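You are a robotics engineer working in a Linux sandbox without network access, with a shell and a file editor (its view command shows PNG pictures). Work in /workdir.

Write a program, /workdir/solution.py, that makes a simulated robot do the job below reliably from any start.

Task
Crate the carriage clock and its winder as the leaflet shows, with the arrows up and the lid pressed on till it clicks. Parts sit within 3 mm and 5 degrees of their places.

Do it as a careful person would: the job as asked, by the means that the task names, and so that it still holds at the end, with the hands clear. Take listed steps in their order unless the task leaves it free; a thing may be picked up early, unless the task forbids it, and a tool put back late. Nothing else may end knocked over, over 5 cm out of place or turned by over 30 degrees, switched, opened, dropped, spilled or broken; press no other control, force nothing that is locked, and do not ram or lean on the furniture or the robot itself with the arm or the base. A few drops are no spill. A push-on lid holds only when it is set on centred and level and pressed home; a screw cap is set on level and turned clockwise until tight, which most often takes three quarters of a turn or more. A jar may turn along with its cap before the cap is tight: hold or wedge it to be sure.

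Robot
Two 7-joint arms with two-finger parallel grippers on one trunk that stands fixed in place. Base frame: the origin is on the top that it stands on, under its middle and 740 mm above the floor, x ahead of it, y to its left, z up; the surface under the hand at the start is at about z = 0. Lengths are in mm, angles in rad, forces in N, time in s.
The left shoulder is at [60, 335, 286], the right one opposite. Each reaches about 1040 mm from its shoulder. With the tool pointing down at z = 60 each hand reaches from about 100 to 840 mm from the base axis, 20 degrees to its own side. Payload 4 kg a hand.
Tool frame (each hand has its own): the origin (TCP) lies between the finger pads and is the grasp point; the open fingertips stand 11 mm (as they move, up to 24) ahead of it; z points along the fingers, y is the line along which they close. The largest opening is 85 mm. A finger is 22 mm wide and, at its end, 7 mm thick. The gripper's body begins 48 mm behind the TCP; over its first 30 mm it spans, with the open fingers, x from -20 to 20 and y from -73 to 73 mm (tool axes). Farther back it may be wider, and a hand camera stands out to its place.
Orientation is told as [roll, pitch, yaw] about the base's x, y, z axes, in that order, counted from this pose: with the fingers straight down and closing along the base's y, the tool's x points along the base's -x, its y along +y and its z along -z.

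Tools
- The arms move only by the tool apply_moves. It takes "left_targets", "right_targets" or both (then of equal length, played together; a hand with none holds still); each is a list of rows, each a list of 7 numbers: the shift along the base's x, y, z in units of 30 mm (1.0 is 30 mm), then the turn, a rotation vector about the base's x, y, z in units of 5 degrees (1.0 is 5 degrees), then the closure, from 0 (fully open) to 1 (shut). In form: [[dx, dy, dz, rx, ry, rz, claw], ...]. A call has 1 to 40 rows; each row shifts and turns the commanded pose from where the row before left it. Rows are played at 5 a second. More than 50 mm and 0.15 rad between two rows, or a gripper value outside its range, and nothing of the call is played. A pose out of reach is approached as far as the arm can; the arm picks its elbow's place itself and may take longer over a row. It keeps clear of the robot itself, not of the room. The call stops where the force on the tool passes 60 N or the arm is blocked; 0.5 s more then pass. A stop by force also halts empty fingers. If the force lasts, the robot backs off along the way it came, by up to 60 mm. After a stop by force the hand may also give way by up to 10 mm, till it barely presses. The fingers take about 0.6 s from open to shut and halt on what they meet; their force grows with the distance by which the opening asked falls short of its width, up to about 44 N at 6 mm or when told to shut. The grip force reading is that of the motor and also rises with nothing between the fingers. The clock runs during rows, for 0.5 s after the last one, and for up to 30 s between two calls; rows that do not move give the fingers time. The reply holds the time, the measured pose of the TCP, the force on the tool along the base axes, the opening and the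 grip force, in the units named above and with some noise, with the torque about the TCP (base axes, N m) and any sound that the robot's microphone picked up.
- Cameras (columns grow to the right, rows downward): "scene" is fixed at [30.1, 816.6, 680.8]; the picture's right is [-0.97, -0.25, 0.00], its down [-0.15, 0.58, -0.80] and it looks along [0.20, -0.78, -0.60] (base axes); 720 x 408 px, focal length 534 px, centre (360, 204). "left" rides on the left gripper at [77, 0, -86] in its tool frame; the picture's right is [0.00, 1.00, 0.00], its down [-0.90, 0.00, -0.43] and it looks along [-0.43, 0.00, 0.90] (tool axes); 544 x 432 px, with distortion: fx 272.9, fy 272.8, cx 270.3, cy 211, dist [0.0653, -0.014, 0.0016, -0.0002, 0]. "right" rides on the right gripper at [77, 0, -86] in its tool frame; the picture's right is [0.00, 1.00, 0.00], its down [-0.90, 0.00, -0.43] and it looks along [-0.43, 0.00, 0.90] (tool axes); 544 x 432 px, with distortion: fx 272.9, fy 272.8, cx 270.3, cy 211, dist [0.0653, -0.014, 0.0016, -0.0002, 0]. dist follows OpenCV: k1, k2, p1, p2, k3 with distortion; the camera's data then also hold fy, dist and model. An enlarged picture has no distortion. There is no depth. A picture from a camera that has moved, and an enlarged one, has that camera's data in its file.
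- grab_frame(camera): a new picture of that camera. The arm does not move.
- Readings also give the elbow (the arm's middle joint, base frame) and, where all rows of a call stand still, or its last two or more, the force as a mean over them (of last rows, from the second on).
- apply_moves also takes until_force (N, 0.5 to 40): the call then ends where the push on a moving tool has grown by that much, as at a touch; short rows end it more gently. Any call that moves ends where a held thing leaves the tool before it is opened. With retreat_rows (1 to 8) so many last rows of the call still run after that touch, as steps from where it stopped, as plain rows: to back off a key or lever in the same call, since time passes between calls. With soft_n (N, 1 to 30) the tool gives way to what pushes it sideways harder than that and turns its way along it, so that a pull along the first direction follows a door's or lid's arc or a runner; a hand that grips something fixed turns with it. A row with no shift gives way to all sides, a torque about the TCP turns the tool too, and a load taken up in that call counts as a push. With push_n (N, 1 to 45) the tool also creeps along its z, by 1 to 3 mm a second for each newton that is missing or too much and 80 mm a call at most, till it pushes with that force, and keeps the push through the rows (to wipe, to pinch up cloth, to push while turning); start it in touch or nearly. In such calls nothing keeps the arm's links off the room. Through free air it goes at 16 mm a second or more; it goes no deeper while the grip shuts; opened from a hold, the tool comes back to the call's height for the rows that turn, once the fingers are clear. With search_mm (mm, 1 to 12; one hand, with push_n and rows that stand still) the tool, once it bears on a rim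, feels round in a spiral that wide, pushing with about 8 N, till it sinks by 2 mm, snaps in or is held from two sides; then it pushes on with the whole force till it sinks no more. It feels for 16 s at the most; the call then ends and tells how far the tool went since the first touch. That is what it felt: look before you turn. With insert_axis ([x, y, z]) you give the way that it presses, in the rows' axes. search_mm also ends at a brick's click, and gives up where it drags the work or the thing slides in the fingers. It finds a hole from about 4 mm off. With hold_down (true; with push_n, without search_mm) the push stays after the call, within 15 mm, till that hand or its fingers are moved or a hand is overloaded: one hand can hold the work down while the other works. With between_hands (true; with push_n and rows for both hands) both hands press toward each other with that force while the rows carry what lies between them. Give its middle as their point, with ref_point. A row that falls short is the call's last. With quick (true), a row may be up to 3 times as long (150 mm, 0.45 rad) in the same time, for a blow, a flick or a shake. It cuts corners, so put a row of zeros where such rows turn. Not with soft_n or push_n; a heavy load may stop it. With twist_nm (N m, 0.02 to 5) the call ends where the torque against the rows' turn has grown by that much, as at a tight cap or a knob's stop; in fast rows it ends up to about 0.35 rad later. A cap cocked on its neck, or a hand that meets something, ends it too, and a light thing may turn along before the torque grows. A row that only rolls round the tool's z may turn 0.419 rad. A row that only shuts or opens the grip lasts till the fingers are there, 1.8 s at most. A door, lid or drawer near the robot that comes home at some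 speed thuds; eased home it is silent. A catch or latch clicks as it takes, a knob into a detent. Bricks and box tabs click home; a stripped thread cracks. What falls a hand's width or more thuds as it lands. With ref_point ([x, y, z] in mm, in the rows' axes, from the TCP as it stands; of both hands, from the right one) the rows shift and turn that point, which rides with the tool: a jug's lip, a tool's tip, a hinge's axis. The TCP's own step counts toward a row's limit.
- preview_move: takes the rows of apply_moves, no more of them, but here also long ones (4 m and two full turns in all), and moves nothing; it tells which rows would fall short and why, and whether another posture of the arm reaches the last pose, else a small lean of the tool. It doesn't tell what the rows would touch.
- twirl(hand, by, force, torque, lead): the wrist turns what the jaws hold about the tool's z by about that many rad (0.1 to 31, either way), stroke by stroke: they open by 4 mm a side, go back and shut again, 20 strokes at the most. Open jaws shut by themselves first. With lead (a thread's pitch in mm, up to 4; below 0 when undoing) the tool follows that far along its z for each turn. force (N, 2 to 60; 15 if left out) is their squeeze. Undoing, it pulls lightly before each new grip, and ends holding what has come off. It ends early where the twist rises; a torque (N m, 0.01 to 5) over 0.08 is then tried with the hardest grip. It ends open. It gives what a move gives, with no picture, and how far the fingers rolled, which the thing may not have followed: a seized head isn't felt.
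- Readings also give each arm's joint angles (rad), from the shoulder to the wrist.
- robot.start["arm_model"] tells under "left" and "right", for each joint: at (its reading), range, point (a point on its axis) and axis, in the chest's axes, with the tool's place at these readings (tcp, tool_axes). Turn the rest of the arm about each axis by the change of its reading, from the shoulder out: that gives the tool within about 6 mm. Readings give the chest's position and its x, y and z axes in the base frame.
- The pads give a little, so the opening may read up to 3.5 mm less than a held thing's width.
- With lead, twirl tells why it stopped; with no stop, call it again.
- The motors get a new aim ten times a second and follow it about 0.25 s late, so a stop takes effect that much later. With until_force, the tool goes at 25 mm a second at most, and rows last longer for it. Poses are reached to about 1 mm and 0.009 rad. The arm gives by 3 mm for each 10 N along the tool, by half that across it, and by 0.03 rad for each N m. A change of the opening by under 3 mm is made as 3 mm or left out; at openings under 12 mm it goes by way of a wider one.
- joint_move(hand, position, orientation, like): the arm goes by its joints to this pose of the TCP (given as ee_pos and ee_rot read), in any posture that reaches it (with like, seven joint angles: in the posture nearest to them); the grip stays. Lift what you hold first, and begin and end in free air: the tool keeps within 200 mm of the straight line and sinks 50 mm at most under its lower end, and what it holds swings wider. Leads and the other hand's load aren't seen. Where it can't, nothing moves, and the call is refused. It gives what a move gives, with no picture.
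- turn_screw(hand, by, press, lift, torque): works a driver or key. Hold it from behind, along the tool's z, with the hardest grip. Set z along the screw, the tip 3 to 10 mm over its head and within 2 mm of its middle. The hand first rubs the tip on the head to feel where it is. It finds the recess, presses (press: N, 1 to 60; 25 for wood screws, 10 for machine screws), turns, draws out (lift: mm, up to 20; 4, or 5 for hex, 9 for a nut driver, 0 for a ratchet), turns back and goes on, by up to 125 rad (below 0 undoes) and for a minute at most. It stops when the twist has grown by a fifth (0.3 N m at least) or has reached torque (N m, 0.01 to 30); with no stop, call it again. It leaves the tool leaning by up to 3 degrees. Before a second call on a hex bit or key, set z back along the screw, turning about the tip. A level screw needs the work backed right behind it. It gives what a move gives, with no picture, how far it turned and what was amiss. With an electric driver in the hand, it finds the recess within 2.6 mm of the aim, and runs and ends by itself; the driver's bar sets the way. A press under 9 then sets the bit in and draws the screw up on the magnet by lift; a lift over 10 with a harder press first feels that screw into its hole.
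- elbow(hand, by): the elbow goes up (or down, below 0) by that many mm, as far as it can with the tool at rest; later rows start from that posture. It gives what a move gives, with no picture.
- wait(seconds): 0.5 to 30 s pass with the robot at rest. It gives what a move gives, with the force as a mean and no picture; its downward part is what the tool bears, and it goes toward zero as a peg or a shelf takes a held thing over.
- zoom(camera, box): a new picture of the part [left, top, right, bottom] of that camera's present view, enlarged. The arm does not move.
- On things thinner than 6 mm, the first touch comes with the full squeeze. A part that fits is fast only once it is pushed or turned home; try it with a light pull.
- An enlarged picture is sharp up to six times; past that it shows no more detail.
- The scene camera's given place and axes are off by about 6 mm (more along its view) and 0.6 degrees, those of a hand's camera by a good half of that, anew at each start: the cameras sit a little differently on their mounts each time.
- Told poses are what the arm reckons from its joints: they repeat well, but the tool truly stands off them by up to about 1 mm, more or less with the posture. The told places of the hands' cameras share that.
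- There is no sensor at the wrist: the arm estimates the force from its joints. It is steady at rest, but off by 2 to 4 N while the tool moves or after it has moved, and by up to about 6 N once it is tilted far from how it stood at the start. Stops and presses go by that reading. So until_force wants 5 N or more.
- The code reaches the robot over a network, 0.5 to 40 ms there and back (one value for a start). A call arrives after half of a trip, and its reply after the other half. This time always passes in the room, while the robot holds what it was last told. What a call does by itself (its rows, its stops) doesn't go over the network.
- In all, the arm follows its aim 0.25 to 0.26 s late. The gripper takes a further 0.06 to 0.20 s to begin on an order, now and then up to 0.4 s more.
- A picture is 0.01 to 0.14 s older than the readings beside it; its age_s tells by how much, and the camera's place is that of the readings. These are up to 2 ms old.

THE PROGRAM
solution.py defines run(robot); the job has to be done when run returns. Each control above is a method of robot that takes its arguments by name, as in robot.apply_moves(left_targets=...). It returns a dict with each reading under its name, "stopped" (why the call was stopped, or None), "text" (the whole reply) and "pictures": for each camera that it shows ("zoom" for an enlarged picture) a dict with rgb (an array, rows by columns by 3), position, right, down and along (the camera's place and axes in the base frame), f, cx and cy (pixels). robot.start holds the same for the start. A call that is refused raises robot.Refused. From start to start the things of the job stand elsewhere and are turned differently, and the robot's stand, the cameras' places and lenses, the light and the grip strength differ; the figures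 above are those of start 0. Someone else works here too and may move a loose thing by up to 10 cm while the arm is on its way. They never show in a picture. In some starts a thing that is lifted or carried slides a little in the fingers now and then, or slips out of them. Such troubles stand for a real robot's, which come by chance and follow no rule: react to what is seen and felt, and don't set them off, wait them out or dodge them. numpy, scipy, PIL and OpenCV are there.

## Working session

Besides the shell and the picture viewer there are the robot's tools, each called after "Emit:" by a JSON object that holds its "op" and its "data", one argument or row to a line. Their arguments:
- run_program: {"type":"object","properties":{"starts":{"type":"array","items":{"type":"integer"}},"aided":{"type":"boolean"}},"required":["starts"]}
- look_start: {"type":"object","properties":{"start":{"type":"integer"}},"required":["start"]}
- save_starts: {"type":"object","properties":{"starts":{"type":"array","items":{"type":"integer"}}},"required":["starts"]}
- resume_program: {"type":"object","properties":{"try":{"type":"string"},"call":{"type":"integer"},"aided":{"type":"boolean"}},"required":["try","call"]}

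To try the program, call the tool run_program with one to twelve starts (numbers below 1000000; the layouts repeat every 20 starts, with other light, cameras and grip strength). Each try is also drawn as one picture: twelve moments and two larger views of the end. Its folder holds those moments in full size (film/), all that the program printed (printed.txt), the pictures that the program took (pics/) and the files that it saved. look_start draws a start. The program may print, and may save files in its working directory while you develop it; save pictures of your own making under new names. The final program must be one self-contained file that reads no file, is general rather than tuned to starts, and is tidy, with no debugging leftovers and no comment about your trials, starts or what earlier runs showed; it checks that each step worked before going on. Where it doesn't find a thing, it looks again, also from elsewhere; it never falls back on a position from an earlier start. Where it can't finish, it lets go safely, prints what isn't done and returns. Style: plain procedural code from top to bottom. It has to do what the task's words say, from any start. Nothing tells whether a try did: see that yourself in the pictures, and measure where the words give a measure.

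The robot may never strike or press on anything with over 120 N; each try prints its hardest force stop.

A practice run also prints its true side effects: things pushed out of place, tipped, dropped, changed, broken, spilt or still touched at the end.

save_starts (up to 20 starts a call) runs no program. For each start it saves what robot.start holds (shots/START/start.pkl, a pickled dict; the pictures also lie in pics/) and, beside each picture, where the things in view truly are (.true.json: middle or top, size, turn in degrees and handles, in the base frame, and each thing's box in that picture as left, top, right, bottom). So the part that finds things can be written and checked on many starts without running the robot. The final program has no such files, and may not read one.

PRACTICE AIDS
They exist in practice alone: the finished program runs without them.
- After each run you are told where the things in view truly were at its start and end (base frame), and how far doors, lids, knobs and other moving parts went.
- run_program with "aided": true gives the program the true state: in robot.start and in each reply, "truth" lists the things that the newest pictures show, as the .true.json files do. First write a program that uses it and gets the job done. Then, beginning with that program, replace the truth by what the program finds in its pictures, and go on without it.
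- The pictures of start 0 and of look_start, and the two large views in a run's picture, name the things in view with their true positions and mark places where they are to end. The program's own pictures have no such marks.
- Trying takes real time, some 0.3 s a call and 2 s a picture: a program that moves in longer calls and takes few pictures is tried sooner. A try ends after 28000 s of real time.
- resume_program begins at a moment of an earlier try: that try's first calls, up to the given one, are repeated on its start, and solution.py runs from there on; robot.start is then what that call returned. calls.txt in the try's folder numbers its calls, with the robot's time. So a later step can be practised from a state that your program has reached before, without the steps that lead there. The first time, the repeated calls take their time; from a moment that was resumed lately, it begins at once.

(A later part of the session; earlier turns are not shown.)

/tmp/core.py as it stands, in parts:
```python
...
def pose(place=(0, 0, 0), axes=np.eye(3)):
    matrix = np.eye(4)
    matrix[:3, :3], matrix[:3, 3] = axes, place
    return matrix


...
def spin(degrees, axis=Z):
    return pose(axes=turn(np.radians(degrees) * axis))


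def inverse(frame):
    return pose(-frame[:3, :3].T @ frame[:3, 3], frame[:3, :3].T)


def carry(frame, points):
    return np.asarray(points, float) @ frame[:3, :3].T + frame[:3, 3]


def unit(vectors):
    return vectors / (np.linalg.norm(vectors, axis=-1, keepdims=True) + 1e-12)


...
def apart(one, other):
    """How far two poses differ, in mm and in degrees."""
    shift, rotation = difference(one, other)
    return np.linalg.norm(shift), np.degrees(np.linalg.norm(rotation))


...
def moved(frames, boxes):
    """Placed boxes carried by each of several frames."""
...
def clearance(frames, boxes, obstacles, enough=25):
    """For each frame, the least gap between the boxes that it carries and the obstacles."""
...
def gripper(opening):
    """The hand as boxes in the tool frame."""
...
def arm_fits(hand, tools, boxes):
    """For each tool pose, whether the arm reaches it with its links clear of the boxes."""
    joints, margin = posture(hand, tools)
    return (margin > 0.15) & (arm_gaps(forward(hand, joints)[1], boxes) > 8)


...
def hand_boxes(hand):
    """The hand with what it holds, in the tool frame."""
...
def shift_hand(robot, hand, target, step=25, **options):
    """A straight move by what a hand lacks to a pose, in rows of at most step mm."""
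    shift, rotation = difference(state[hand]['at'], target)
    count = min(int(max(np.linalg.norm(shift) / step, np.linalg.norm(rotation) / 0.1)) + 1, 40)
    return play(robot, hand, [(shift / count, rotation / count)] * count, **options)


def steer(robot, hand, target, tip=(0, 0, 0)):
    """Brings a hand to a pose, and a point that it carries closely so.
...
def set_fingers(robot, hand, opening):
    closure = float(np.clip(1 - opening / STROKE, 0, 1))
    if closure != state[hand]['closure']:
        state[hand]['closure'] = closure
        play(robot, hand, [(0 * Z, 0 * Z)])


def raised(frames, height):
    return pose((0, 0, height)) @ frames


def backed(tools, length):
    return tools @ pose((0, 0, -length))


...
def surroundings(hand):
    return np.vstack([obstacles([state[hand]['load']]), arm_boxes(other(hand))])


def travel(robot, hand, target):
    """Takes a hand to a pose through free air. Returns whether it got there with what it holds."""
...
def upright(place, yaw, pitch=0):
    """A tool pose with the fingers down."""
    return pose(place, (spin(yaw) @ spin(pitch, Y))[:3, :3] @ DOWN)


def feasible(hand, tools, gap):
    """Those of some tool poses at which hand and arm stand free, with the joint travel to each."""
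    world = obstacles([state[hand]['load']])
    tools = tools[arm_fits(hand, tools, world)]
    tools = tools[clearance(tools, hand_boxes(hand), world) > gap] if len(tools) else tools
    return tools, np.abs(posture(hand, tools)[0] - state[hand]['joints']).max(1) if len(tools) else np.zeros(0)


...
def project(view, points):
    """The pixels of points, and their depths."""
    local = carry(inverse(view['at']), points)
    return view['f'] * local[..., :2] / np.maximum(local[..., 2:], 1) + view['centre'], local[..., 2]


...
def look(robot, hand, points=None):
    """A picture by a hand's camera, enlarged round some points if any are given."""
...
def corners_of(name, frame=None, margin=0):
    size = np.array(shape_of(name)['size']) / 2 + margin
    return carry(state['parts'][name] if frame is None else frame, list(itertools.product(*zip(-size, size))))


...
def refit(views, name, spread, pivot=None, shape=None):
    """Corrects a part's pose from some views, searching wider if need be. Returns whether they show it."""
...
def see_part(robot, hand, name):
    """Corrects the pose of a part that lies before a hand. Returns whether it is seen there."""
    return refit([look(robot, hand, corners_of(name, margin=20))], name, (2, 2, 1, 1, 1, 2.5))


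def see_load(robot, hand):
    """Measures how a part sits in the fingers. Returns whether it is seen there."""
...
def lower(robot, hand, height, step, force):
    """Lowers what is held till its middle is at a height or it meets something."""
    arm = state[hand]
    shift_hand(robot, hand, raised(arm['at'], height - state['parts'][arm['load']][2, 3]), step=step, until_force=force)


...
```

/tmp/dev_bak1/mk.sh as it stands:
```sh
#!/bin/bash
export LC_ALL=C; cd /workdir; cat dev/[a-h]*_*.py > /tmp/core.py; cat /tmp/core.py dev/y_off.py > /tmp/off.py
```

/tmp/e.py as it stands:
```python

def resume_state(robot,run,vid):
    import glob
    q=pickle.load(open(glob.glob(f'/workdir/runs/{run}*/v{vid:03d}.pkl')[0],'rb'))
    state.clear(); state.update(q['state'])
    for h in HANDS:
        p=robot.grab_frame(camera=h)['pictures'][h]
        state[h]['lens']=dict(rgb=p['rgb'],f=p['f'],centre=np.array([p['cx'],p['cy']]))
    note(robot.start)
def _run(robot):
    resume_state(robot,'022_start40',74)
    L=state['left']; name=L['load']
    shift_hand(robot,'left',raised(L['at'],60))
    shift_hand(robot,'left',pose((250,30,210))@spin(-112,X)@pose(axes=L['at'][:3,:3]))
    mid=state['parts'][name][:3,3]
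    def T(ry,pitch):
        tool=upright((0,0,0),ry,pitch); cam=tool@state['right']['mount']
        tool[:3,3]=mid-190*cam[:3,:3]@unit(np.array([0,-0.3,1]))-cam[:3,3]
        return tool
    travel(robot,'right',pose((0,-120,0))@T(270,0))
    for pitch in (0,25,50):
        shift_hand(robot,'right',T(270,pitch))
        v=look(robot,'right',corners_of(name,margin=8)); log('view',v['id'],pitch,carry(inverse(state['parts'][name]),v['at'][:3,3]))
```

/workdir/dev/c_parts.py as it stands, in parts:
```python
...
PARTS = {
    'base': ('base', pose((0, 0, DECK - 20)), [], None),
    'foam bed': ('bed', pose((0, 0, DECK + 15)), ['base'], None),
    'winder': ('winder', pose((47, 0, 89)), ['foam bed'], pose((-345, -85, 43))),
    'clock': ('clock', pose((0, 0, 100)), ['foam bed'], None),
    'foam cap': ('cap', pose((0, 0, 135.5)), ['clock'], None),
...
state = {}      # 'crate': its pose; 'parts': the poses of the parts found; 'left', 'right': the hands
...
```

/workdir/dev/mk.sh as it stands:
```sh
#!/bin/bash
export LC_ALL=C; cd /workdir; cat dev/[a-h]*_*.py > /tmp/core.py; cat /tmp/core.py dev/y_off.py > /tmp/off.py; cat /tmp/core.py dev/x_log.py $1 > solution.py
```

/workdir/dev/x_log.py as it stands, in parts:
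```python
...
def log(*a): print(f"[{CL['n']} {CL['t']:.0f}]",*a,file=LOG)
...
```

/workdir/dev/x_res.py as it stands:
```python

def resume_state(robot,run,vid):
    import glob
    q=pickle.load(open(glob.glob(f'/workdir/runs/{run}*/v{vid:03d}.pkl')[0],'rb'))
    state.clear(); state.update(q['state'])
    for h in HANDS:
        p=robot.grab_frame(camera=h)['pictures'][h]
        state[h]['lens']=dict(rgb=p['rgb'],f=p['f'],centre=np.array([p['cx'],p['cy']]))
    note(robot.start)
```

```bash
cd /workdir; dev/lg 025_start49 "fit #33" 14 1; echo ....; dev/lg 025_start49 "fit #36" 12 1; echo ======; dev/lg 025_start40 "plan foam cap" 50 | cut -c1-150; dev/vs 025_start49 3 46 53 54 f44 f46 64
```

```text
[145 221] fit #33 see_part v[46] sup 0.96 n 132 d [0.22 0.41] [46.35 -153.39 24.81 0.29 0.09 -14.29] 
[146 223] apply r [46.1 -153.7 36.7] F [0.8, -1.0, 0.1] o 80.4 {'until_force': 12} 
[147 225] apply r [45.9 -153.8 37.5] F [0.5, -1.1, 0.1] o 45.2 
[148 226] apply r [46.3 -154 51.9] F [-0.2, 0.4, -0.7] o 51.6 STOP ['stopped in row 3 (right hand): the held thing left the tool; the commanded pose is now the measured one']
[149 228] apply r [46.1 -154 39.4] F [0.6, 0.2, 1.2] o 46.8 {'until_force': 8} STOP ['stopped in row 4 (right hand): the held thing left the tool; the commanded pose is now the measured one'
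[149 228] lower to 24.6 F [0.6 0.2 1.2] part [46.09 -153.89 26.63 0.52 0 -14.27] 
[150 229] apply r [46.2 -154 39.3] F [0.5, -0.3, 0.0] o 66.4 
[151 231] apply r [46.6 -154.3 84.] F [0.7, -0.9, 0.0] o 66.4 
[151 231] pick -> False 
[151 231] move_part foam cap ==> lost 
[152 232] joint r [79.5 -171.8 166.5] F [1.5, 0.5, 0.1] o 66.4 
[153 236] joint r [97.5 -143.7 168.6] F [-0.2, 2.1, 1.1] o 66.4 
[155 240] joint r [-2.7 -137 167.8] F [1.5, -0.5, 0.0] o 66.4 
[156 240] search (84, 58, 23) v[47, 48] 0.57 [45.73 -153.99 24.97 0.88 0.2 -14.47] 1.2s
....
[171 254] fit #36 see_part v[53] sup 0.96 n 132 d [0.29 0.12] [46.34 -153.93 24.57 0.24 0.04 -14.3] 
[172 256] apply r [46.4 -155.4 37.5] F [1.5, 0.2, 1.4] o 80.4 {'until_force': 12} 
[173 258] apply r [46.4 -155.5 37.7] F [1.4, 0.2, 1.6] o 49.6 STOP ['stopped in row 1 (right hand): the held thing left the tool; the commanded pose is now the measured one']
[174 260] apply r [46.5 -155.2 82.4] F [0.6, -1.0, 0.4] o 48.8 
[175 260] fit #37 see_load v[54] sup 0.16 n 115 d [1.48 0.58] [47.09 -154.91 70.95 0.59 -0.07 -13.93] 
[175 260] fit #38 see_load v[54] sup 0.09 n 108 d [6.69 4.25] [46.08 -159.36 64.51 -0.69 -3.14 -16.56] 
[176 263] apply r [45.1 -156.8 45.6] F [-1.2, -1.3, 3.0] o 49.2 {'until_force': 8} STOP ["stopped in row 12 (right hand): the force on the tool changed by as much as was asked; the commanded
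[176 263] lower to 24.7 F [-1.2 -1.3 3.] part [45.01 -156.75 32.83 0.17 0.29 -14.21] 
[177 264] apply r [46.3 -155.4 44.7] F [0.2, -1.0, -0.3] o 66.0 
[178 265] apply r [46.4 -155.4 89.8] F [0.1, -0.4, -0.7] o 66.4 
[178 265] pick -> False 
[178 265] move_part foam cap ==> lost 
======
[144 222] plan foam cap n 84 final True left w 58 o 80.0 slant 1/0 goal [0 0 135.5 0 0 0.] 
[150 230] fit #31 see_site v[45, 46, 47] sup 0.88 n 270 d [1.32 0.5] [-0.07 1.19 0.57 -0.07 -0.08 0.49] 
[153 234] fit #32 see_part v[48] sup 0.97 n 132 d [1.25 0.48] [22.22 -133.78 24.96 0.4 0.61 -54.17] 
[159 239] fit #33 see_part v[49] sup 0.97 n 132 d [0.29 0.39] [22.05 -133.59 25.09 0.16 0.31 -54.23] 
[161 244] apply l [22.7 -134 37.6] F [0.4, -0.3, 2.4] o 49.7 STOP ['stopped in row 1 (left hand): the held thing left the tool; the commanded pose is 
[162 245] apply l [22.1 -133.9 68.5] F [1.7, -0.7, -0.1] o 49.3 STOP ['stopped in row 5 (left hand): the held thing left the tool; the commanded pose 
[163 246] apply l [21.9 -134.6 56.] F [1.2, 0.8, 4.6] o 47.5 {'until_force': 8} STOP ["stopped in row 6 (left hand): the force on the tool changed by 
[163 246] lower to 25.0 F [1.2 0.8 4.6] part [21.9 -134.51 43.23 0.29 0.23 -54.17] 
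[165 249] pick -> False 
[165 249] move_part foam cap ==> lost 
[169 261] search (84, 58, 23) v[50, 51] 0.54 [21.42 -133.38 26.67 -0.27 0.81 -53.77] 1.2s
[169 261] inspect -> True 1.3s
[169 261] plan foam cap n 100 final True left w 58 o 80.0 slant 1/0 goal [0 0 135.5 0 0 0.] 
[175 270] fit #34 see_site v[52, 53, 54] sup 0.85 n 273 d [1.39 0.59] [-0.07 1.22 0.66 -0.01 -0.06 0.59] 
[178 273] fit #35 see_part v[55] sup 0.95 n 132 d [1.69 0.08] [21.74 -134.25 25.26 -0.27 0.73 -53.75] 
[181 275] fit #36 see_part v[56] sup 1.00 n 132 d [0.39 0.47] [21.66 -134.31 24.88 -0.09 0.3 -53.77] 
[183 279] apply l [22.3 -134.8 37.4] F [0.8, -0.8, 0.5] o 50.0 STOP ['stopped in row 1 (left hand): the held thing left the tool; the commanded pose i
[184 280] apply l [21.9 -134.8 63.8] F [0.5, -0.8, 0.1] o 47.9 STOP ['stopped in row 4 (left hand): the held thing left the tool; the commanded pose i
[185 282] apply l [22.5 -134.7 56.6] F [1.4, -0.6, 2.3] o 47.9 {'until_force': 8} STOP ["stopped in row 4 (left hand): the force on the tool changed b
[185 282] lower to 25.3 F [1.4 -0.6 2.3] part [22.35 -134.62 43.83 -0.29 0.57 -53.48] 
[187 284] pick -> False 
[187 284] move_part foam cap ==> lost 
[191 297] search (84, 58, 23) v[57, 58] 0.53 [20.3 -134.14 26.63 0.54 0.81 -53.29] 1.2s
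[191 297] inspect -> True 1.3s
[191 297] plan foam cap n 88 final True left w 58 o 80.0 slant 1/0 goal [0 0 135.5 0 0 0.] 
[197 305] fit #37 see_site v[59, 60, 61] sup 0.84 n 280 d [1.59 0.63] [0 1.49 0.54 -0.04 -0.02 0.63] 
[200 308] fit #38 see_part v[62] sup 0.97 n 132 d [1.7 0.16] [20.58 -134.82 25.1 0.4 0.74 -53.31] 
[205 313] fit #39 see_part v[63] sup 0.94 n 132 d [0.19 0.57] [20.77 -134.82 25.1 0.3 0.19 -53.17] 
[209 318] fit #40 see_load v[64] sup 0.96 n 107 d [0.5 0.47] [20.2 -135.03 70.54 -0.15 0.36 -53.19] 
[209 318] pick -> True 
[212 322] fit #41 see_load v[65] sup 0.96 n 111 d [0.49 1.06] [0.23 0.04 162.58 0.25 -1.01 -0.03] 
[216 327] lower to 142.0 F [1.5 0.6 6.2] part [0.21 1.58 143.59 0.02 -0.03 0.5] 
[217 327] fit #42 see_load v[66] sup 0.97 n 114 d [0.7 0.74] [0.11 1.58 144.29 0.17 -0.76 0.53] 
[217 327] goes_in -> False 
[219 328] fit #43 see_load v[67] sup 0.98 n 115 d [0.23 0.15] [0.19 1.46 157.29 0.21 -0.63 0.47] 
[225 336] lower to 142.0 F [1.6 -1.7 4.9] part [0.98 1.47 143 -0.18 -0.12 0.37] 
[226 336] fit #44 see_load v[68] sup 1.00 n 114 d [1.05 0.97] [1.17 1.49 144.03 0.06 -1.05 0.26] 
[226 336] goes_in -> False 
[228 337] fit #45 see_load v[69] sup 1.00 n 114 d [0.26 0.11] [0.42 1.27 157.13 0.08 -0.94 0.24] 
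[234 344] lower to 142.0 F [2.5 0.4 2.8] part [0.3 2.18 143.34 0.14 -0.31 0.63] 
[235 344] fit #46 see_load v[70] sup 0.99 n 106 d [1.4 1.41] [0.25 2.34 144.73 -1.21 -0.55 0.98] 
[235 344] goes_in -> False 
[237 346] fit #47 see_load v[71] sup 0.99 n 116 d [1.53 0.26] [0.14 1.85 159.16 -1.22 -0.52 0.86] 
[243 354] lower to 142.0 F [1.3 0.2 2.2] part [0.05 0.82 141.87 -0.01 0.11 0.91] 
[244 354] fit #48 see_load v[72] sup 0.96 n 116 d [0.1 0.02] [-0.02 0.81 141.92 0 0.12 0.91] 
[245 356] lower to 136.0 F [0.5 -0.4 1.3] part [-0.32 1.01 135.62 0 0.12 0.91] 
[246 356] fit #49 see_load v[73] sup 0.94 n 116 d [0.14 0.18] [-0.37 0.98 135.75 0.13 0.2 1.01] 
[246 356] goes_in -> True 
[249 358] fit #50 see_part v[74] sup 0.97 n 132 d [1.53 0.83] [-0.02 0.86 134.27 0.22 -0.6 0.8] 
[249 358] move_part foam cap ==> placed 
```

View /tmp/m1.png

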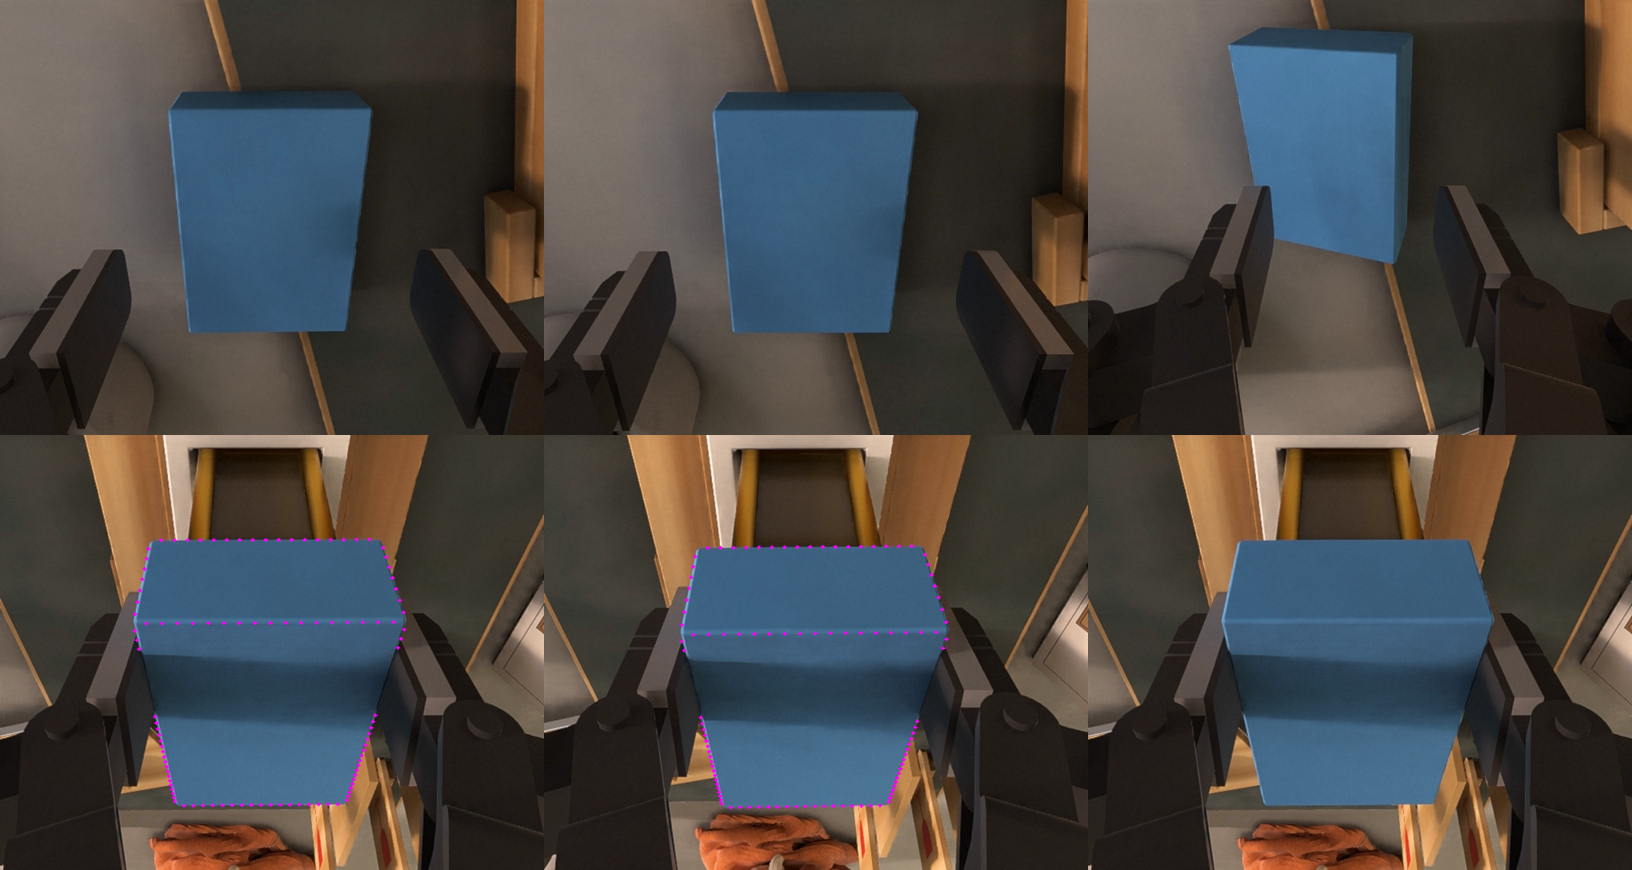

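```bash
cd /workdir; for r in 021 022 023 024 025; do for d in runs/${r}_start*; do echo "== $d"; sed -n '/plan foam cap/,/plan post 1/p' $d/log.txt | grep -B1 "lower\|goes_in\|sinks" | grep "apply\|goes_in\|lower" | sed 's/  */ /g' | awk '/apply/{match($0,/ o [0-9.]+/); o=substr($0,RSTART,RLENGTH)} /lower/{print o, $0} /goes_in/{print}' | cut -c1-120 | tail -7; done; done 2>/dev/null | head -90
```

```text
== runs/021_start40
== runs/022_start40
 o 50.0 [243 323] lower left 1.4 part [ -0.11 3.19 144.27 -0.1 0.09 0.2 ] 
[244 323] goes_in -> False 
== runs/022_start42
== runs/022_start49
== runs/023_start40
== runs/024_start40
 o 59.0 [258 325] lower to 142.8 F [0.5 0.8 4.7] part [ 0.37 2.72 144.57 0.12 0.03 -0.04] 
 o 59.0 [260 326] lower to 139.8 F [0.3 1.2 3.8] part [ -0.26 2.91 143.51 0.15 0.1 -0.07] 
[261 326] goes_in -> False 
 o 59.0 [269 334] lower to 142.8 F [-0.9 1. 4.3] part [ -0.47 2.26 144.05 -0.04 -0.19 -0.07] 
 o 59.0 [271 336] lower to 139.8 F [0.1 0.3 1.7] part [ -0.46 1.91 138.66 -0.14 -0.26 -0.06] 
 o 59.0 [273 337] lower to 135.8 F [ 0.3 -0.4 2. ] part [ -0.45 1.81 135.37 -0.14 -0.29 -0.04] 
[274 337] goes_in -> True 
== runs/024_start42
[220 296] goes_in -> False 
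 o 56.8 [227 303] lower to 141.9 F [1.2 0.2 0.3] part [ 1.75 -0.16 141.81 0.18 0.27 -0.03] 
[228 303] goes_in -> False 
 o 58.0 [234 308] lower to 142.3 F [ 0. 0.1 -0.5] part [ 1.21 0.66 142.01 0.07 0.36 0.46] 
 o 58.0 [236 309] lower to 139.3 F [-0.6 -1.5 -0.4] part [ 1.33 0.24 139.48 0.76 0.11 0.69] 
 o 58.0 [238 311] lower to 135.3 F [0.5 0.9 0.8] part [ 1.22 0.38 135.11 1.07 0.05 0.76] 
[239 311] goes_in -> True 
== runs/024_start49
 o 48.8 [225 292] lower to 143.7 F [0.9 0. 1.9] part [ -1.9 1.45 144.33 -0.05 0.52 0.14] 
 o 57.2 [227 293] lower to 140.7 F [ 0.3 -0.7 3.7] part [ -1.32 1.54 141.78 0.19 -0.34 0.13] 
[228 293] goes_in -> False 
 o 58.0 [235 300] lower to 143.9 F [ 0.2 -1. 3.6] part [ -1.19 1.99 144.99 0.04 0.05 0.26] 
 o 58.0 [237 301] lower to 140.9 F [ 0.5 -0.8 1.8] part [ -1.2 2.29 140.22 -0.12 0.27 0.36] 
 o 58.0 [239 302] lower to 136.9 F [1.2 0. 0.7] part [ -1.37 1.99 136.97 -0.04 0.22 0.28] 
[240 302] goes_in -> True 
== runs/025_start40
 o 49.3 [225 336] lower to 142.0 F [ 1.6 -1.7 4.9] part [ 0.98 1.47 143. -0.18 -0.12 0.37] 
[226 336] goes_in -> False 
 o 49.7 [234 344] lower to 142.0 F [2.5 0.4 2.8] part [ 0.3 2.18 143.34 0.14 -0.31 0.63] 
[235 344] goes_in -> False 
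 o 58.0 [243 354] lower to 142.0 F [1.3 0.2 2.2] part [ 0.05 0.82 141.87 -0.01 0.11 0.91] 
 o 58.0 [245 356] lower to 136.0 F [ 0.5 -0.4 1.3] part [ -0.32 1.01 135.62 0. 0.12 0.91] 
[246 356] goes_in -> True 
== runs/025_start42
 o 48.0 [517 643] lower to 142.1 F [1.2 0.3 2.7] part [ -0.6 0.43 143.53 0.18 0.04 0.65] 
[518 643] goes_in -> False 
 o 53.6 [523 648] lower to 142.1 F [ 1.6 -2.4 4.2] part [ -1.22 1.89 143.24 0.25 0.15 0.63] 
[524 648] goes_in -> False 
 o 58.4 [529 653] lower to 142.1 F [-1.1 0.6 0.6] part [ -1.66 1.15 142.17 0.32 -0.09 0.57] 
 o 58.4 [531 655] lower to 136.1 F [-0.4 2.2 1. ] part [ -1.37 0.68 136.42 0.09 -0.3 0.56] 
[532 655] goes_in -> True 
== runs/025_start49
[282 373] goes_in -> False 
 o 48.8 [290 381] lower to 141.8 F [ 2.3 -0.1 3.9] part [ -2.99 -0.41 143.71 0.01 -0. -0.28] 
[291 381] goes_in -> False 
 o 48.8 [297 388] lower to 141.8 F [-0.7 -0.9 3.2] part [ -1.77 -1.55 143.63 -0.09 -0.22 -0.26] 
[298 388] goes_in -> False 
 o 48.8 [307 400] lower to 28.9 F [ 1.5 -1.2 0.9] part [ 42.55 -162.35 36.28 21.05 3.54 -9.24] 
 o 48.8 [308 401] lower to 20.9 F [ 1.4 -1.3 1. ] part [ 42.51 -162.66 36.13 20.87 3.44 -9.57] 
```

```bash
cd /workdir; cat > /tmp/e1.py <<'E'
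def _run(robot):
    resume_state(robot,'025_start49',46)
    h='right'; arm=state[h]; name='foam cap'; arm['width']=58
    see_part(robot,h,name)
    grasp=inverse(state['parts'][name])@backed(arm['at'],-32)
    for ask in (57,56,55,54,52,56.5,55.5):
        see_part(robot,h,name)
        here=state['parts'][name]; tool=here@grasp
        steer(robot,h,backed(tool,32)); shift_hand(robot,h,tool,step=4)
        set_fingers(robot,h,ask); r=robot.wait(seconds=0.5); log('ASK',ask,r['right_opening'],r['right_finger_force'])
        arm.update(load=name,grip=inverse(grasp))
        r=shift_hand(robot,h,raised(arm['at'],45),step=8); log('  lifted',r['right_opening'],r['right_finger_force'],r['stopped'],see_load(robot,h))
        g=arm['grip']; up=arm['at']
        travel(robot,h,pose((60,-120,90))@up@spin(60)); travel(robot,h,up); r=robot.wait(seconds=0.5)
        log('  carried',r['right_opening'],r['right_finger_force'],see_load(robot,h),apart(g,arm['grip']))
        shift_hand(robot,h,here@inverse(arm['grip']),step=4)
        arm['load']=None; set_fingers(robot,h,80); shift_hand(robot,h,backed(arm['at'],32))
E
cat dev/x_res.py /tmp/e1.py > /tmp/e.py; bash dev/mk.sh /tmp/e.py
```

```text
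(no output)
```

Emit:
{"op": "resume_program", "data": {
  "try": "025_start49",
  "call": 145,
  "aided": true
}}

```text
start 49: the program ran to its end; ended at 367 s after 112 calls; force stops 0; side effects: none; picture: runs/026_start49/film.png
truly, at the start (base frame, mm): foam bed middle [269.0, 308.0, 29.0], turned -4.0 degrees; carriage clock middle [311.0, 415.0, 50.0], turned 90.0 degrees; clock winder middle [200.0, 475.0, 43.0], turned -90.0 degrees; foam cap middle [132.0, 84.0, 26.0], turned -104.0 degrees; corner post middle [385.0, 300.0, 78.0], turned -90.0 degrees; corner post middle [385.0, 365.0, 78.0], turned -90.0 degrees; corner post middle [385.0, 430.0, 78.0], turned -90.0 degrees; corner post middle [385.0, 495.0, 78.0], turned -90.0 degrees; long panel middle [400.0, -80.0, 61.0], turned -90.0 degrees; short panel middle [400.0, -225.0, 61.0], turned -90.0 degrees; long panel middle [345.0, -80.0, 61.0], turned -90.0 degrees; short panel middle [345.0, -225.0, 61.0], turned -90.0 degrees; crate lid middle [135.0, -178.0, 31.0], turned 20.0 degrees; crate base middle [285.0, 130.0, 37.0], turned -90.0 degrees; crate leaflet middle [562.0, 140.0, 133.0], turned -91.0 degrees; crate job board middle [285.0, 130.0, 15.0], turned -90.0 degrees
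truly, at the end (base frame, mm): foam bed middle [284.0, 130.0, 69.0], turned -90.0 degrees; carriage clock middle [285.0, 131.0, 100.0], turned -90.0 degrees; clock winder middle [284.0, 83.0, 89.0], turned -90.0 degrees; foam cap middle [134.0, 86.0, 26.0], turned -104.0 degrees; corner post middle [385.0, 300.0, 78.0], turned -90.0 degrees; corner post middle [385.0, 365.0, 78.0], turned -90.0 degrees; corner post middle [385.0, 430.0, 78.0], turned -90.0 degrees; corner post middle [385.0, 495.0, 78.0], turned -90.0 degrees; short panel middle [400.0, -225.0, 61.0], turned -90.0 degrees; long panel middle [345.0, -80.0, 61.0], turned -90.0 degrees; crate lid middle [135.0, -178.0, 31.0], turned 20.0 degrees; crate base middle [285.0, 130.0, 37.0], turned -90.0 degrees; crate job board middle [285.0, 130.0, 15.0], turned -90.0 degrees; towel middle [272.0, 786.0, 21.0], its own corners [[236.0, 759.0, 3.0], [321.0, 681.0, 3.0], [300.0, 943.0, 5.0], [138.0, 787.0, 4.0]], 30% lying open; crate leaflet middle [562.0, 140.0, 133.0], turned -91.0 degrees
 t 367
```

```bash
cd /workdir; dev/lg 026 . 100 | grep -v "see_part"
```

```text
[7 226] wait r [46.4 -153.2 37.4] F [0.8, -1.3, 0.1] o 58.0 
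[7 226] ASK 57 58.0 1.3
[9 227] fit #2 see_load v[3] sup 0.95 n 116 d [1.3 0.16] [46.34 -153.18 67.82 0.25 -0.08 -14.25] 
[9 227] lifted 57.6 1.2 None True
[12 234] wait r [46.3 -153.6 81.9] F [1.6, 0.0, 0.3] o 58.0 
[13 234] fit #3 see_load v[4] sup 0.93 n 117 d [6.91 0.17] [46.49 -153.6 60.41 0.52 -0.13 -14.12] 
[13 234] carried 58.0 1.6 True (np.float64(6.906349100896599), np.float64(0.1654320964310247))
[22 246] apply r [46.4 -152.6 37.5] F [1.2, -1.1, 0.0] o 56.8 STOP ['stopped in row 1 (right hand): the held thing left the tool; the commanded pose is now the measured one']
[23 247] wait r [46.4 -152.6 37.5] F [1.4, -0.9, 0.0] o 56.8 
[23 247] ASK 56 56.8 0.2
[25 248] fit #5 see_load v[6] sup 0.94 n 115 d [0.54 0.23] [46.41 -153.08 69.47 0.06 -0.11 -14.81] 
[25 248] lifted 56.8 0.7 None True
[28 255] wait r [45.9 -152.8 82.1] F [0.9, 0.0, 0.6] o 56.8 
[29 255] fit #6 see_load v[7] sup 0.93 n 115 d [0.09 0.07] [46.48 -152.85 69.55 0.09 -0.34 -15.03] 
[29 255] carried 56.8 0.5 True (np.float64(0.08785617786750434), np.float64(0.06757190193636581))
[39 268] wait r [45.8 -152.8 38.] F [0.0, -0.5, 1.0] o 55.2 
[39 268] ASK 55 55.2 1.0
[41 269] fit #8 see_load v[9] sup 1.00 n 113 d [1.27 0.94] [46.75 -152.79 69.83 -0.27 -0.46 -14.69] 
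[41 269] lifted 55.6 0.6 None True
[44 276] wait r [45.5 -152.9 83.7] F [1.3, 0.2, -0.5] o 55.2 
[45 276] fit #9 see_load v[10] sup 1.00 n 114 d [0.23 0.23] [46.47 -152.79 69.74 -0.52 -0.34 -14.69] 
[45 276] carried 55.2 0.8 True (np.float64(0.22633797107728215), np.float64(0.23294272280080794))
[46 280] apply r [45 -152.3 37.9] F [1.4, -0.4, 1.6] o 55.2 STOP ['stopped in row 12 (right hand): the held thing left the tool; the commanded pose is now the measured one']
[56 290] wait r [44.9 -152.1 37.8] F [0.1, -1.3, 0.8] o 54.8 
[56 290] ASK 54 54.8 1.2
[58 292] fit #11 see_load v[12] sup 0.96 n 112 d [0.71 0.72] [45.81 -152.07 69.77 1.06 0.18 -14.6] 
[58 292] lifted 54.8 0.2 None True
[61 299] wait r [45.4 -151.9 83.] F [0.8, -0.7, 1.0] o 54.8 
[62 299] fit #12 see_load v[13] sup 0.96 n 112 d [0.06 0.17] [45.97 -152.11 69.43 1.07 -0.05 -14.74] 
[62 299] carried 54.8 0.5 True (np.float64(0.06088152390274651), np.float64(0.16827299676275057))
[70 310] apply r [43.6 -151.7 37.1] F [0.6, 0.3, 1.1] o 53.2 STOP ['stopped in row 1 (right hand): the held thing left the tool; the commanded pose is now the measured one']
[71 311] wait r [43.7 -151.7 37.2] F [0.6, 0.4, 0.9] o 52.8 
[71 311] ASK 52 52.8 1.1
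[73 313] fit #14 see_load v[15] sup 0.95 n 109 d [0.49 0.37] [44.26 -151.65 69.98 0.07 0.02 -14.32] 
[73 313] lifted 52.8 1.2 None True
[76 320] wait r [44.3 -151.6 82.1] F [0.8, -1.2, 0.5] o 52.8 
[77 320] fit #15 see_load v[16] sup 0.96 n 109 d [0.05 0.09] [44.52 -151.68 69.63 0.09 -0.36 -14.33] 
[77 320] carried 52.8 1.2 True (np.float64(0.05014518224667826), np.float64(0.09211984249523288))
[88 334] wait r [44.9 -151.7 38.1] F [0.6, 0.8, 1.3] o 55.6 
[88 334] ASK 56.5 55.6 0.9
[90 336] fit #17 see_load v[18] sup 0.96 n 120 d [1.19 0.84] [44.17 -151.29 69.6 1.24 0.1 -14.03] 
[90 336] lifted 55.6 1.0 None True
[93 342] wait r [45.2 -151.7 83.1] F [0.8, -0.2, 0.4] o 55.2 
[94 342] fit #18 see_load v[19] sup 0.95 n 120 d [0.42 0.28] [44.05 -151.74 69.78 1.48 0.14 -14.] 
[94 342] carried 55.2 1.1 True (np.float64(0.4217762177464097), np.float64(0.2833762441060071))
[103 354] wait r [45.2 -151.3 37.8] F [1.2, -1.0, 1.2] o 55.6 
[103 354] ASK 55.5 55.6 0.5
[105 355] fit #20 see_load v[21] sup 1.00 n 113 d [0.49 0.79] [44.63 -151.62 69.79 1.17 -0.28 -14.05] 
[105 355] lifted 55.6 1.1 None True
[108 362] wait r [44.6 -151.8 82.9] F [0.6, -0.8, 0.0] o 55.6 
[109 362] fit #21 see_load v[22] sup 1.00 n 113 d [0.05 0.09] [44.1 -151.67 69.51 1.32 -0.23 -14.08] 
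[109 362] carried 55.6 0.9 True (np.float64(0.046907127656541085), np.float64(0.09404905261051497))
```

```bash
cd /workdir; dev/lg 025_start42 "plan foam bed" 14 | cut -c1-170; echo ...;  dev/lg 025_start42 "plan clock" 30 | cut -c1-150; echo ...; dev/lg 025_start42 "plan near" 70 | cut -c1-150
```

```text
[27 41] plan foam bed n 42 final True left w 58 o 80.0 slant 0/0 goal [0 0 69 0 0 0.] 
[33 50] fit #3 see_site v[10, 11, 12] sup 0.98 n 301 d [1.09 0.23] [0.55 -0.91 -0.22 0.04 -0.2 0.09] 
[36 60] fit #4 see_part v[13] sup 0.99 n 183 d [1.21 0.2] [-225.72 9.24 28.2 0.11 0.17 -143.83] 
[40 64] fit #5 see_part v[14] sup 0.99 n 190 d [0.92 0.12] [-224.99 9.8 28.18 0.19 0.1 -143.86] 
[44 69] fit #6 see_load v[15] sup 0.90 n 142 d [1.84 0.4] [-224.1 9.97 72.57 -0.13 0.27 -143.85] 
[44 69] pick -> True 
[45 74] joint l [-167.6 -17.3 105.8] F [0.0, -0.5, 0.7] o 47.2 STOP ['stopped (left hand): the held thing left the tool; the commanded pose is now the measured one']
[45 74] travel FAILED 
[47 77] fit #7 see_load v[16] sup 0.13 n 145 d [2.22 0.64] [-223.89 8.77 59.61 0.48 -0.34 -143.73] 
[47 77] fit #8 see_load v[16] sup 0.14 n 138 d [6.17 6.27] [-220.1 10.21 60.9 0.82 6.44 -144.67] 
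[48 79] apply l [-226.9 8.8 64.6] F [-0.9, -0.3, 0.3] o 47.2 {'until_force': 8} STOP ["stopped in row 4 (left hand): the force on the tool changed by as much as was asked
[48 79] lower to 34.2 F [-0.9 -0.3 0.3] part [-225.43 9.78 49.57 0.27 0.27 -143.85] 
[49 80] apply l [-227 8.8 64.2] F [-0.6, -0.2, 2.1] o 47.2 {'until_force': 8} STOP ["stopped in row 4 (left hand): the force on the tool changed by as much as was asked; 
[49 80] lower to 26.2 F [-0.6 -0.2 2.1] part [-225.53 9.78 49.17 0.27 0.27 -143.85] 
...
[126 201] plan clock n 9 final True left w 62 o 84.0 slant 0/0 goal [0 0 100 0 0 0.] 
[132 212] fit #28 see_site v[40, 41, 42] sup 0.92 n 358 d [2.08 0.31] [0.46 -1.75 -1.02 -0.1 -0 0.3] 
[135 216] fit #29 see_part v[43] sup 0.78 n 253 d [0.84 1.05] [-301.31 148.44 49.13 0.62 0.27 -10.02] 
[141 222] fit #30 see_part v[44] sup 0.86 n 273 d [0.38 0.88] [-301.29 148.2 48.83 1.14 0.26 -9.31] 
[145 227] fit #31 see_load v[45] sup 0.79 n 266 d [0.49 0.44] [-301.13 148.11 94.98 0.43 -0.15 -9.89] 
[145 227] pick -> True 
[148 233] fit #32 see_load v[46] sup 0.93 n 265 d [0.3 0.69] [0.63 0.24 135.88 -0.28 0.35 -0.46] 
[153 240] lower to 113.0 F [-0.1 -0.5 -2.1] part [0.3 -1.56 112.98 -0.28 0.06 0.24] 
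[154 240] fit #33 see_load v[47] sup 0.78 n 235 d [0.46 1.95] [0.25 -1.63 112.52 1.54 0 0.93] 
[155 241] lower to 107.0 F [-0.9 -0.1 -1.] part [0.65 -0.93 107.62 1.54 0 0.93] 
[156 241] fit #34 see_load v[48] sup 0.86 n 205 d [0.86 1.78] [0.88 -0.23 108.06 3.17 -0.7 0.78] 
[157 243] lower to 99.0 F [-0.2 -1.1 0.2] part [1.08 -0.23 99.46 3.17 -0.7 0.66] 
[157 243] goes_in -> True 
[160 245] fit #35 see_part v[49] sup 0.93 n 180 d [0.25 0.47] [1.14 -0.04 99.32 2.72 -0.63 0.78] 
[160 245] move_part clock ==> again 
[160 245] plan clock n 140 final True left w 40 o 62.0 slant 3/0 goal [0 0 100 0 0 0.] 
[165 252] fit #36 see_site v[50, 51, 52] sup 0.95 n 129 d [0.91 0.29] [0.18 -0.87 -0.17 -0.03 -0.06 0.28] 
[167 253] fit #37 see_part v[53] sup 0.93 n 140 d [1.29 2.81] [1.44 -0.8 100.32 0.17 -1.47 -0.01] 
[171 256] fit #38 see_part v[54] sup 0.87 n 139 d [0.25 0.31] [1.37 -0.62 100.15 0.15 -1.48 0.3] 
[175 261] fit #39 see_load v[55] sup 0.79 n 189 d [1.09 2.25] [1.27 -1.13 144.39 -0.04 0.5 0.12] 
[175 261] pick -> True 
[177 262] fit #40 see_load v[56] sup 0.74 n 192 d [0.48 0.96] [-0.4 0.09 136.04 0.23 -0.77 -0.32] 
[183 270] lower to 113.8 F [-0.2 -0.4 -2.4] part [-0.24 -1.14 113.72 -0.29 0.09 0.12] 
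[184 270] fit #41 see_load v[57] sup 0.78 n 174 d [0.38 0.74] [0.13 -1.12 113.71 -0.41 -0.62 -0.05] 
[185 272] lower to 107.8 F [-1.2 0.5 -1.8] part [0.57 -0.65 107.71 -0.3 -0.68 0.07] 
[186 272] fit #42 see_load v[58] sup 0.84 n 148 d [0.25 1.26] [0.41 -0.64 107.91 -0.3 -1.94 0.1] 
[187 273] lower to 99.8 F [-1.4 -0.6 -1.2] part [0.01 -0.84 100.01 -0.3 -1.94 0.1] 
[187 273] goes_in -> True 
[190 276] fit #43 see_part v[59] sup 0.89 n 147 d [0.74 0.52] [0.72 -0.83 100.2 0.07 -1.97 0.46] 
[190 276] move_part clock ==> placed 
...
[728 862] plan near panel n 24 final True left w 5 o 27.0 slant 0/0 goal [0 -43 101 0 0 0.] 
[733 864] fit #172 see_site v[218, 219, 220] sup 0.98 n 422 d [1 0.13] [0.42 -0.9 -0.13 -0.08 -0.01 -0.1] 
[735 867] fit #173 see_part v[221] sup 1.00 n 106 d [1.23 0.23] [211 114.28 61.09 0.09 -0.21 -0.04] 
[737 868] fit #174 see_part v[222] sup 1.00 n 104 d [0.82 0.16] [211.38 114.06 61.78 -0.03 -0.11 -0.02] 
[742 873] fit #175 see_load v[223, 224] sup 0.99 n 142 d [0.63 0.62] [210.28 114.74 107.9 0.42 0.41 0.03] 
[742 873] pick -> True 
[746 876] fit #176 see_load v[225, 226] sup 0.96 n 152 d [0.77 0.43] [-0.74 -43.27 211.4 0.07 -0.63 0.13] 
[752 884] lower to 189.9 F [-0.5 0.1 2.4] part [0.35 -43.84 190.2 -0.1 0.06 -0.5] 
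[754 884] fit #177 see_load v[227, 228] sup 0.76 n 152 d [5.48 4.18] [5.78 -43.23 189.87 0.57 -4.05 -0.3] 
[754 884] goes_in -> False 
[757 886] fit #178 see_load v[229, 230] sup 0.83 n 157 d [2.75 3.68] [8.57 -43.52 208.04 -0.01 -7.69 -0.09] 
[763 894] lower to 189.9 F [0.1 -0.4 2.4] part [-0.19 -44.47 191.02 -0.07 0.04 -0.08] 
[765 894] fit #179 see_load v[231, 232] sup 0.80 n 137 d [3.23 2.81] [3.01 -44.05 190.98 0.34 -2.72 0.08] 
[765 894] goes_in -> False 
[768 895] fit #180 see_load v[233, 234] sup 0.84 n 145 d [2.85 2.53] [5.92 -43.61 204.91 0.51 -5.36 0.01] 
[774 902] lower to 189.9 F [0 -0.3 3.5] part [-1 -43.99 189.52 0.05 -0.37 0.01] 
[776 902] fit #181 see_load v[235, 236] sup 0.69 n 129 d [4.37 3.3] [3.33 -44.17 190.03 -0.23 -3.65 0.23] 
[776 902] fit #182 see_load v[235, 236] sup 0.60 n 69 d [5.3 5.47] [3.05 -41.09 187.73 3.92 -4.21 0.34] 
[776 902] goes_in -> False 
[779 904] fit #183 see_load v[237, 238] sup 0.76 n 141 d [2.86 2.09] [1.7 -43.76 206.76 -0.25 -2.15 0.36] 
[785 912] lower to 189.9 F [0.9 -0.4 2.5] part [-1.23 -44.34 190.28 -0.5 -0.19 -0.2] 
[787 912] fit #184 see_load v[239, 240] sup 0.71 n 142 d [6.62 4.97] [5.28 -43.22 190.72 0.75 -5.01 -0.21] 
[787 912] goes_in -> False 
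[790 913] fit #185 see_load v[241, 242] sup 0.70 n 136 d [1.13 0.77] [6.68 -43.49 206.45 0.73 -5.77 -0.08] 
[796 920] lower to 189.9 F [0 -1 2.2] part [-2.09 -43.83 189.75 -0.08 0.09 -0.32] 
[798 920] fit #186 see_load v[243, 244] sup 0.64 n 124 d [2.69 1.87] [0.1 -42.62 190.76 1.39 -1.05 -0.16] 
[798 920] fit #187 see_load v[243, 244] sup 0.62 n 141 d [5.42 5.28] [-0.69 -40.24 193.58 3.44 -3.75 0.46] 
[798 920] goes_in -> False 
[801 922] fit #188 see_load v[245, 246] sup 0.65 n 136 d [3.93 2.44] [2 -43.85 206.72 0.52 -2.32 -0.1] 
[801 922] fit #189 see_load v[245, 246] sup 0.60 n 106 d [27.99 15.04] [-28.74 -40.63 199.19 3.17 14.65 1.55] 
[805 926] fit #190 see_load v[247, 248] sup 0.78 n 132 d [4.86 3.16] [206.09 114.57 89.76 0.71 3.1 -0.39] 
[810 933] apply l [208.8 114.6 134.1] F [-0.4, 0.3, 3.6] o 4.8 {'until_force': 8} STOP ["stopped in row 5 (left hand): the force on the tool changed b
[810 933] lower to 67.1 F [-0.4 0.3 3.6] part [210.58 114.47 73.56 0.43 -0.39 -0.03] 
[811 935] apply l [209 114.9 134.] F [-0.8, 0.0, 3.5] o 4.8 {'until_force': 8} STOP ["stopped in row 7 (left hand): the force on the tool changed by a
[811 935] lower to 59.1 F [-0.8 0 3.5] part [210.9 114.71 73.46 0.37 -0.5 -0.02] 
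[813 937] move_part near panel ==> lost 1.1s
[818 943] search (134, 5, 94) v[249, 250] 0.48 [181.09 157.11 37.26 97.29 5.81 -3.15] 
[818 943] inspect -> True 
[818 943] plan near panel n 0 final False 
[818 943] move_part near panel ==> stuck 
```

```bash
cd /workdir; dev/vs 025_start42 3 F176 F177 F178
```

```text
(no output)
```

View /tmp/m1.png

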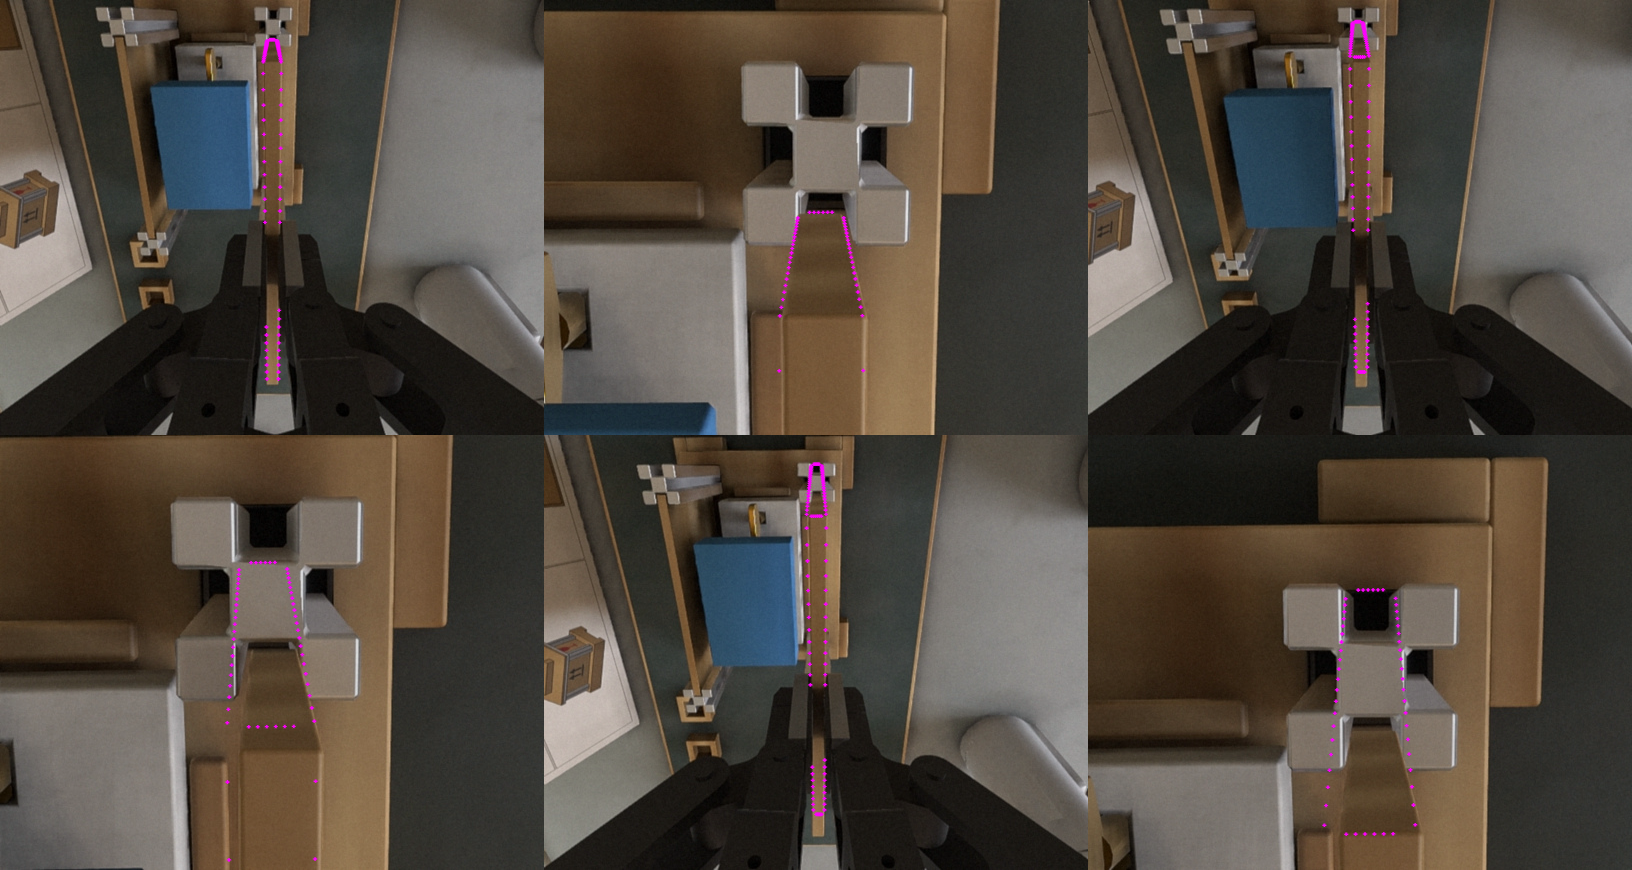

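```bash
cd /workdir; cat > /tmp/e1.py <<'E'
def watch(robot,hand,points,distance,toward):
    middle=points.mean(0); world=surroundings(hand); options=[]
    tools = np.array([upright((0, 0, 0), yaw, pitch) for yaw in range(0, 360, 15) for pitch in (35, 20, 0, -15, -30, -45)])
    cameras = tools @ state[hand]['mount']
    sights = cameras[:, :3, :3] @ unit(np.array([0, -0.25, 1]))
    tools[:, :3, 3] = middle - distance * sights - cameras[:, :3, 3]
    for tool, way in zip(*feasible(hand, tools, 20)):
        if clearance(tool[None],hand_boxes(hand),world,60)[0]<50 or not arm_fits(hand,tool[None],world)[0]: continue
        eye = (tool @ state[hand]['mount'])[:3, 3]
        options.append((-abs(unit(eye-middle)@toward),tool))
    log('watch options',len(options),sorted(round(o[0],2) for o in options)[:5])
    for _,tool in sorted(options,key=lambda o:o[0])[:6]:
        if travel(robot,hand,tool): return True
def _run(robot):
    resume_state(robot,'025_start40',123)
    h='left'; arm=state[h]; name='far panel'
    see_load(robot,h)
    place=state['crate']@pose((-0.48,-0.43,0))@PARTS[name][1]
    if place[:3,0]@state['parts'][name][:3,0]<0: place=place@spin(180)
    log('watch',watch(robot,'right',corners_of(name),300,place[:3,1]))
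    def both(tag):
        views=[look(robot,h,corners_of(name,margin=10))]
        ends = corners_of(name)[::2]
        views.append(look(robot, h, ends[np.argsort(project(views[0], ends)[0][:, 1])[:2]]))
        w=look(robot,'right',corners_of(name,margin=25)); w['hand']=np.vstack([w['hand'],moved(arm['at'][None],gripper(5))[0]])
        log('CASE',tag,[v['id'] for v in views+[w]])
        refit([w],name,(3,0.5,3,0.3,4,0.3),arm['at']); arm['grip']=inverse(arm['at'])@state['parts'][name]
    both('hover')
    for off in ((2,0),(-2,0),(0,1.5),(0,-1.5),(3,0)):
        goal=place@pose((*off,0))
        steer(robot,h,raised(goal,98)@inverse(arm['grip']),carry(arm['grip'],-47*Z))
        both(('above',off))
        lower(robot,h,goal[2,3]+89,1,8); both(('down',off))
        shift_hand(robot,h,raised(arm['at'],16),step=8); both(('up',off))
E
cat dev/x_res.py /tmp/e1.py > /tmp/e.py; bash dev/mk.sh /tmp/e.py
```

```text
(no output)
```

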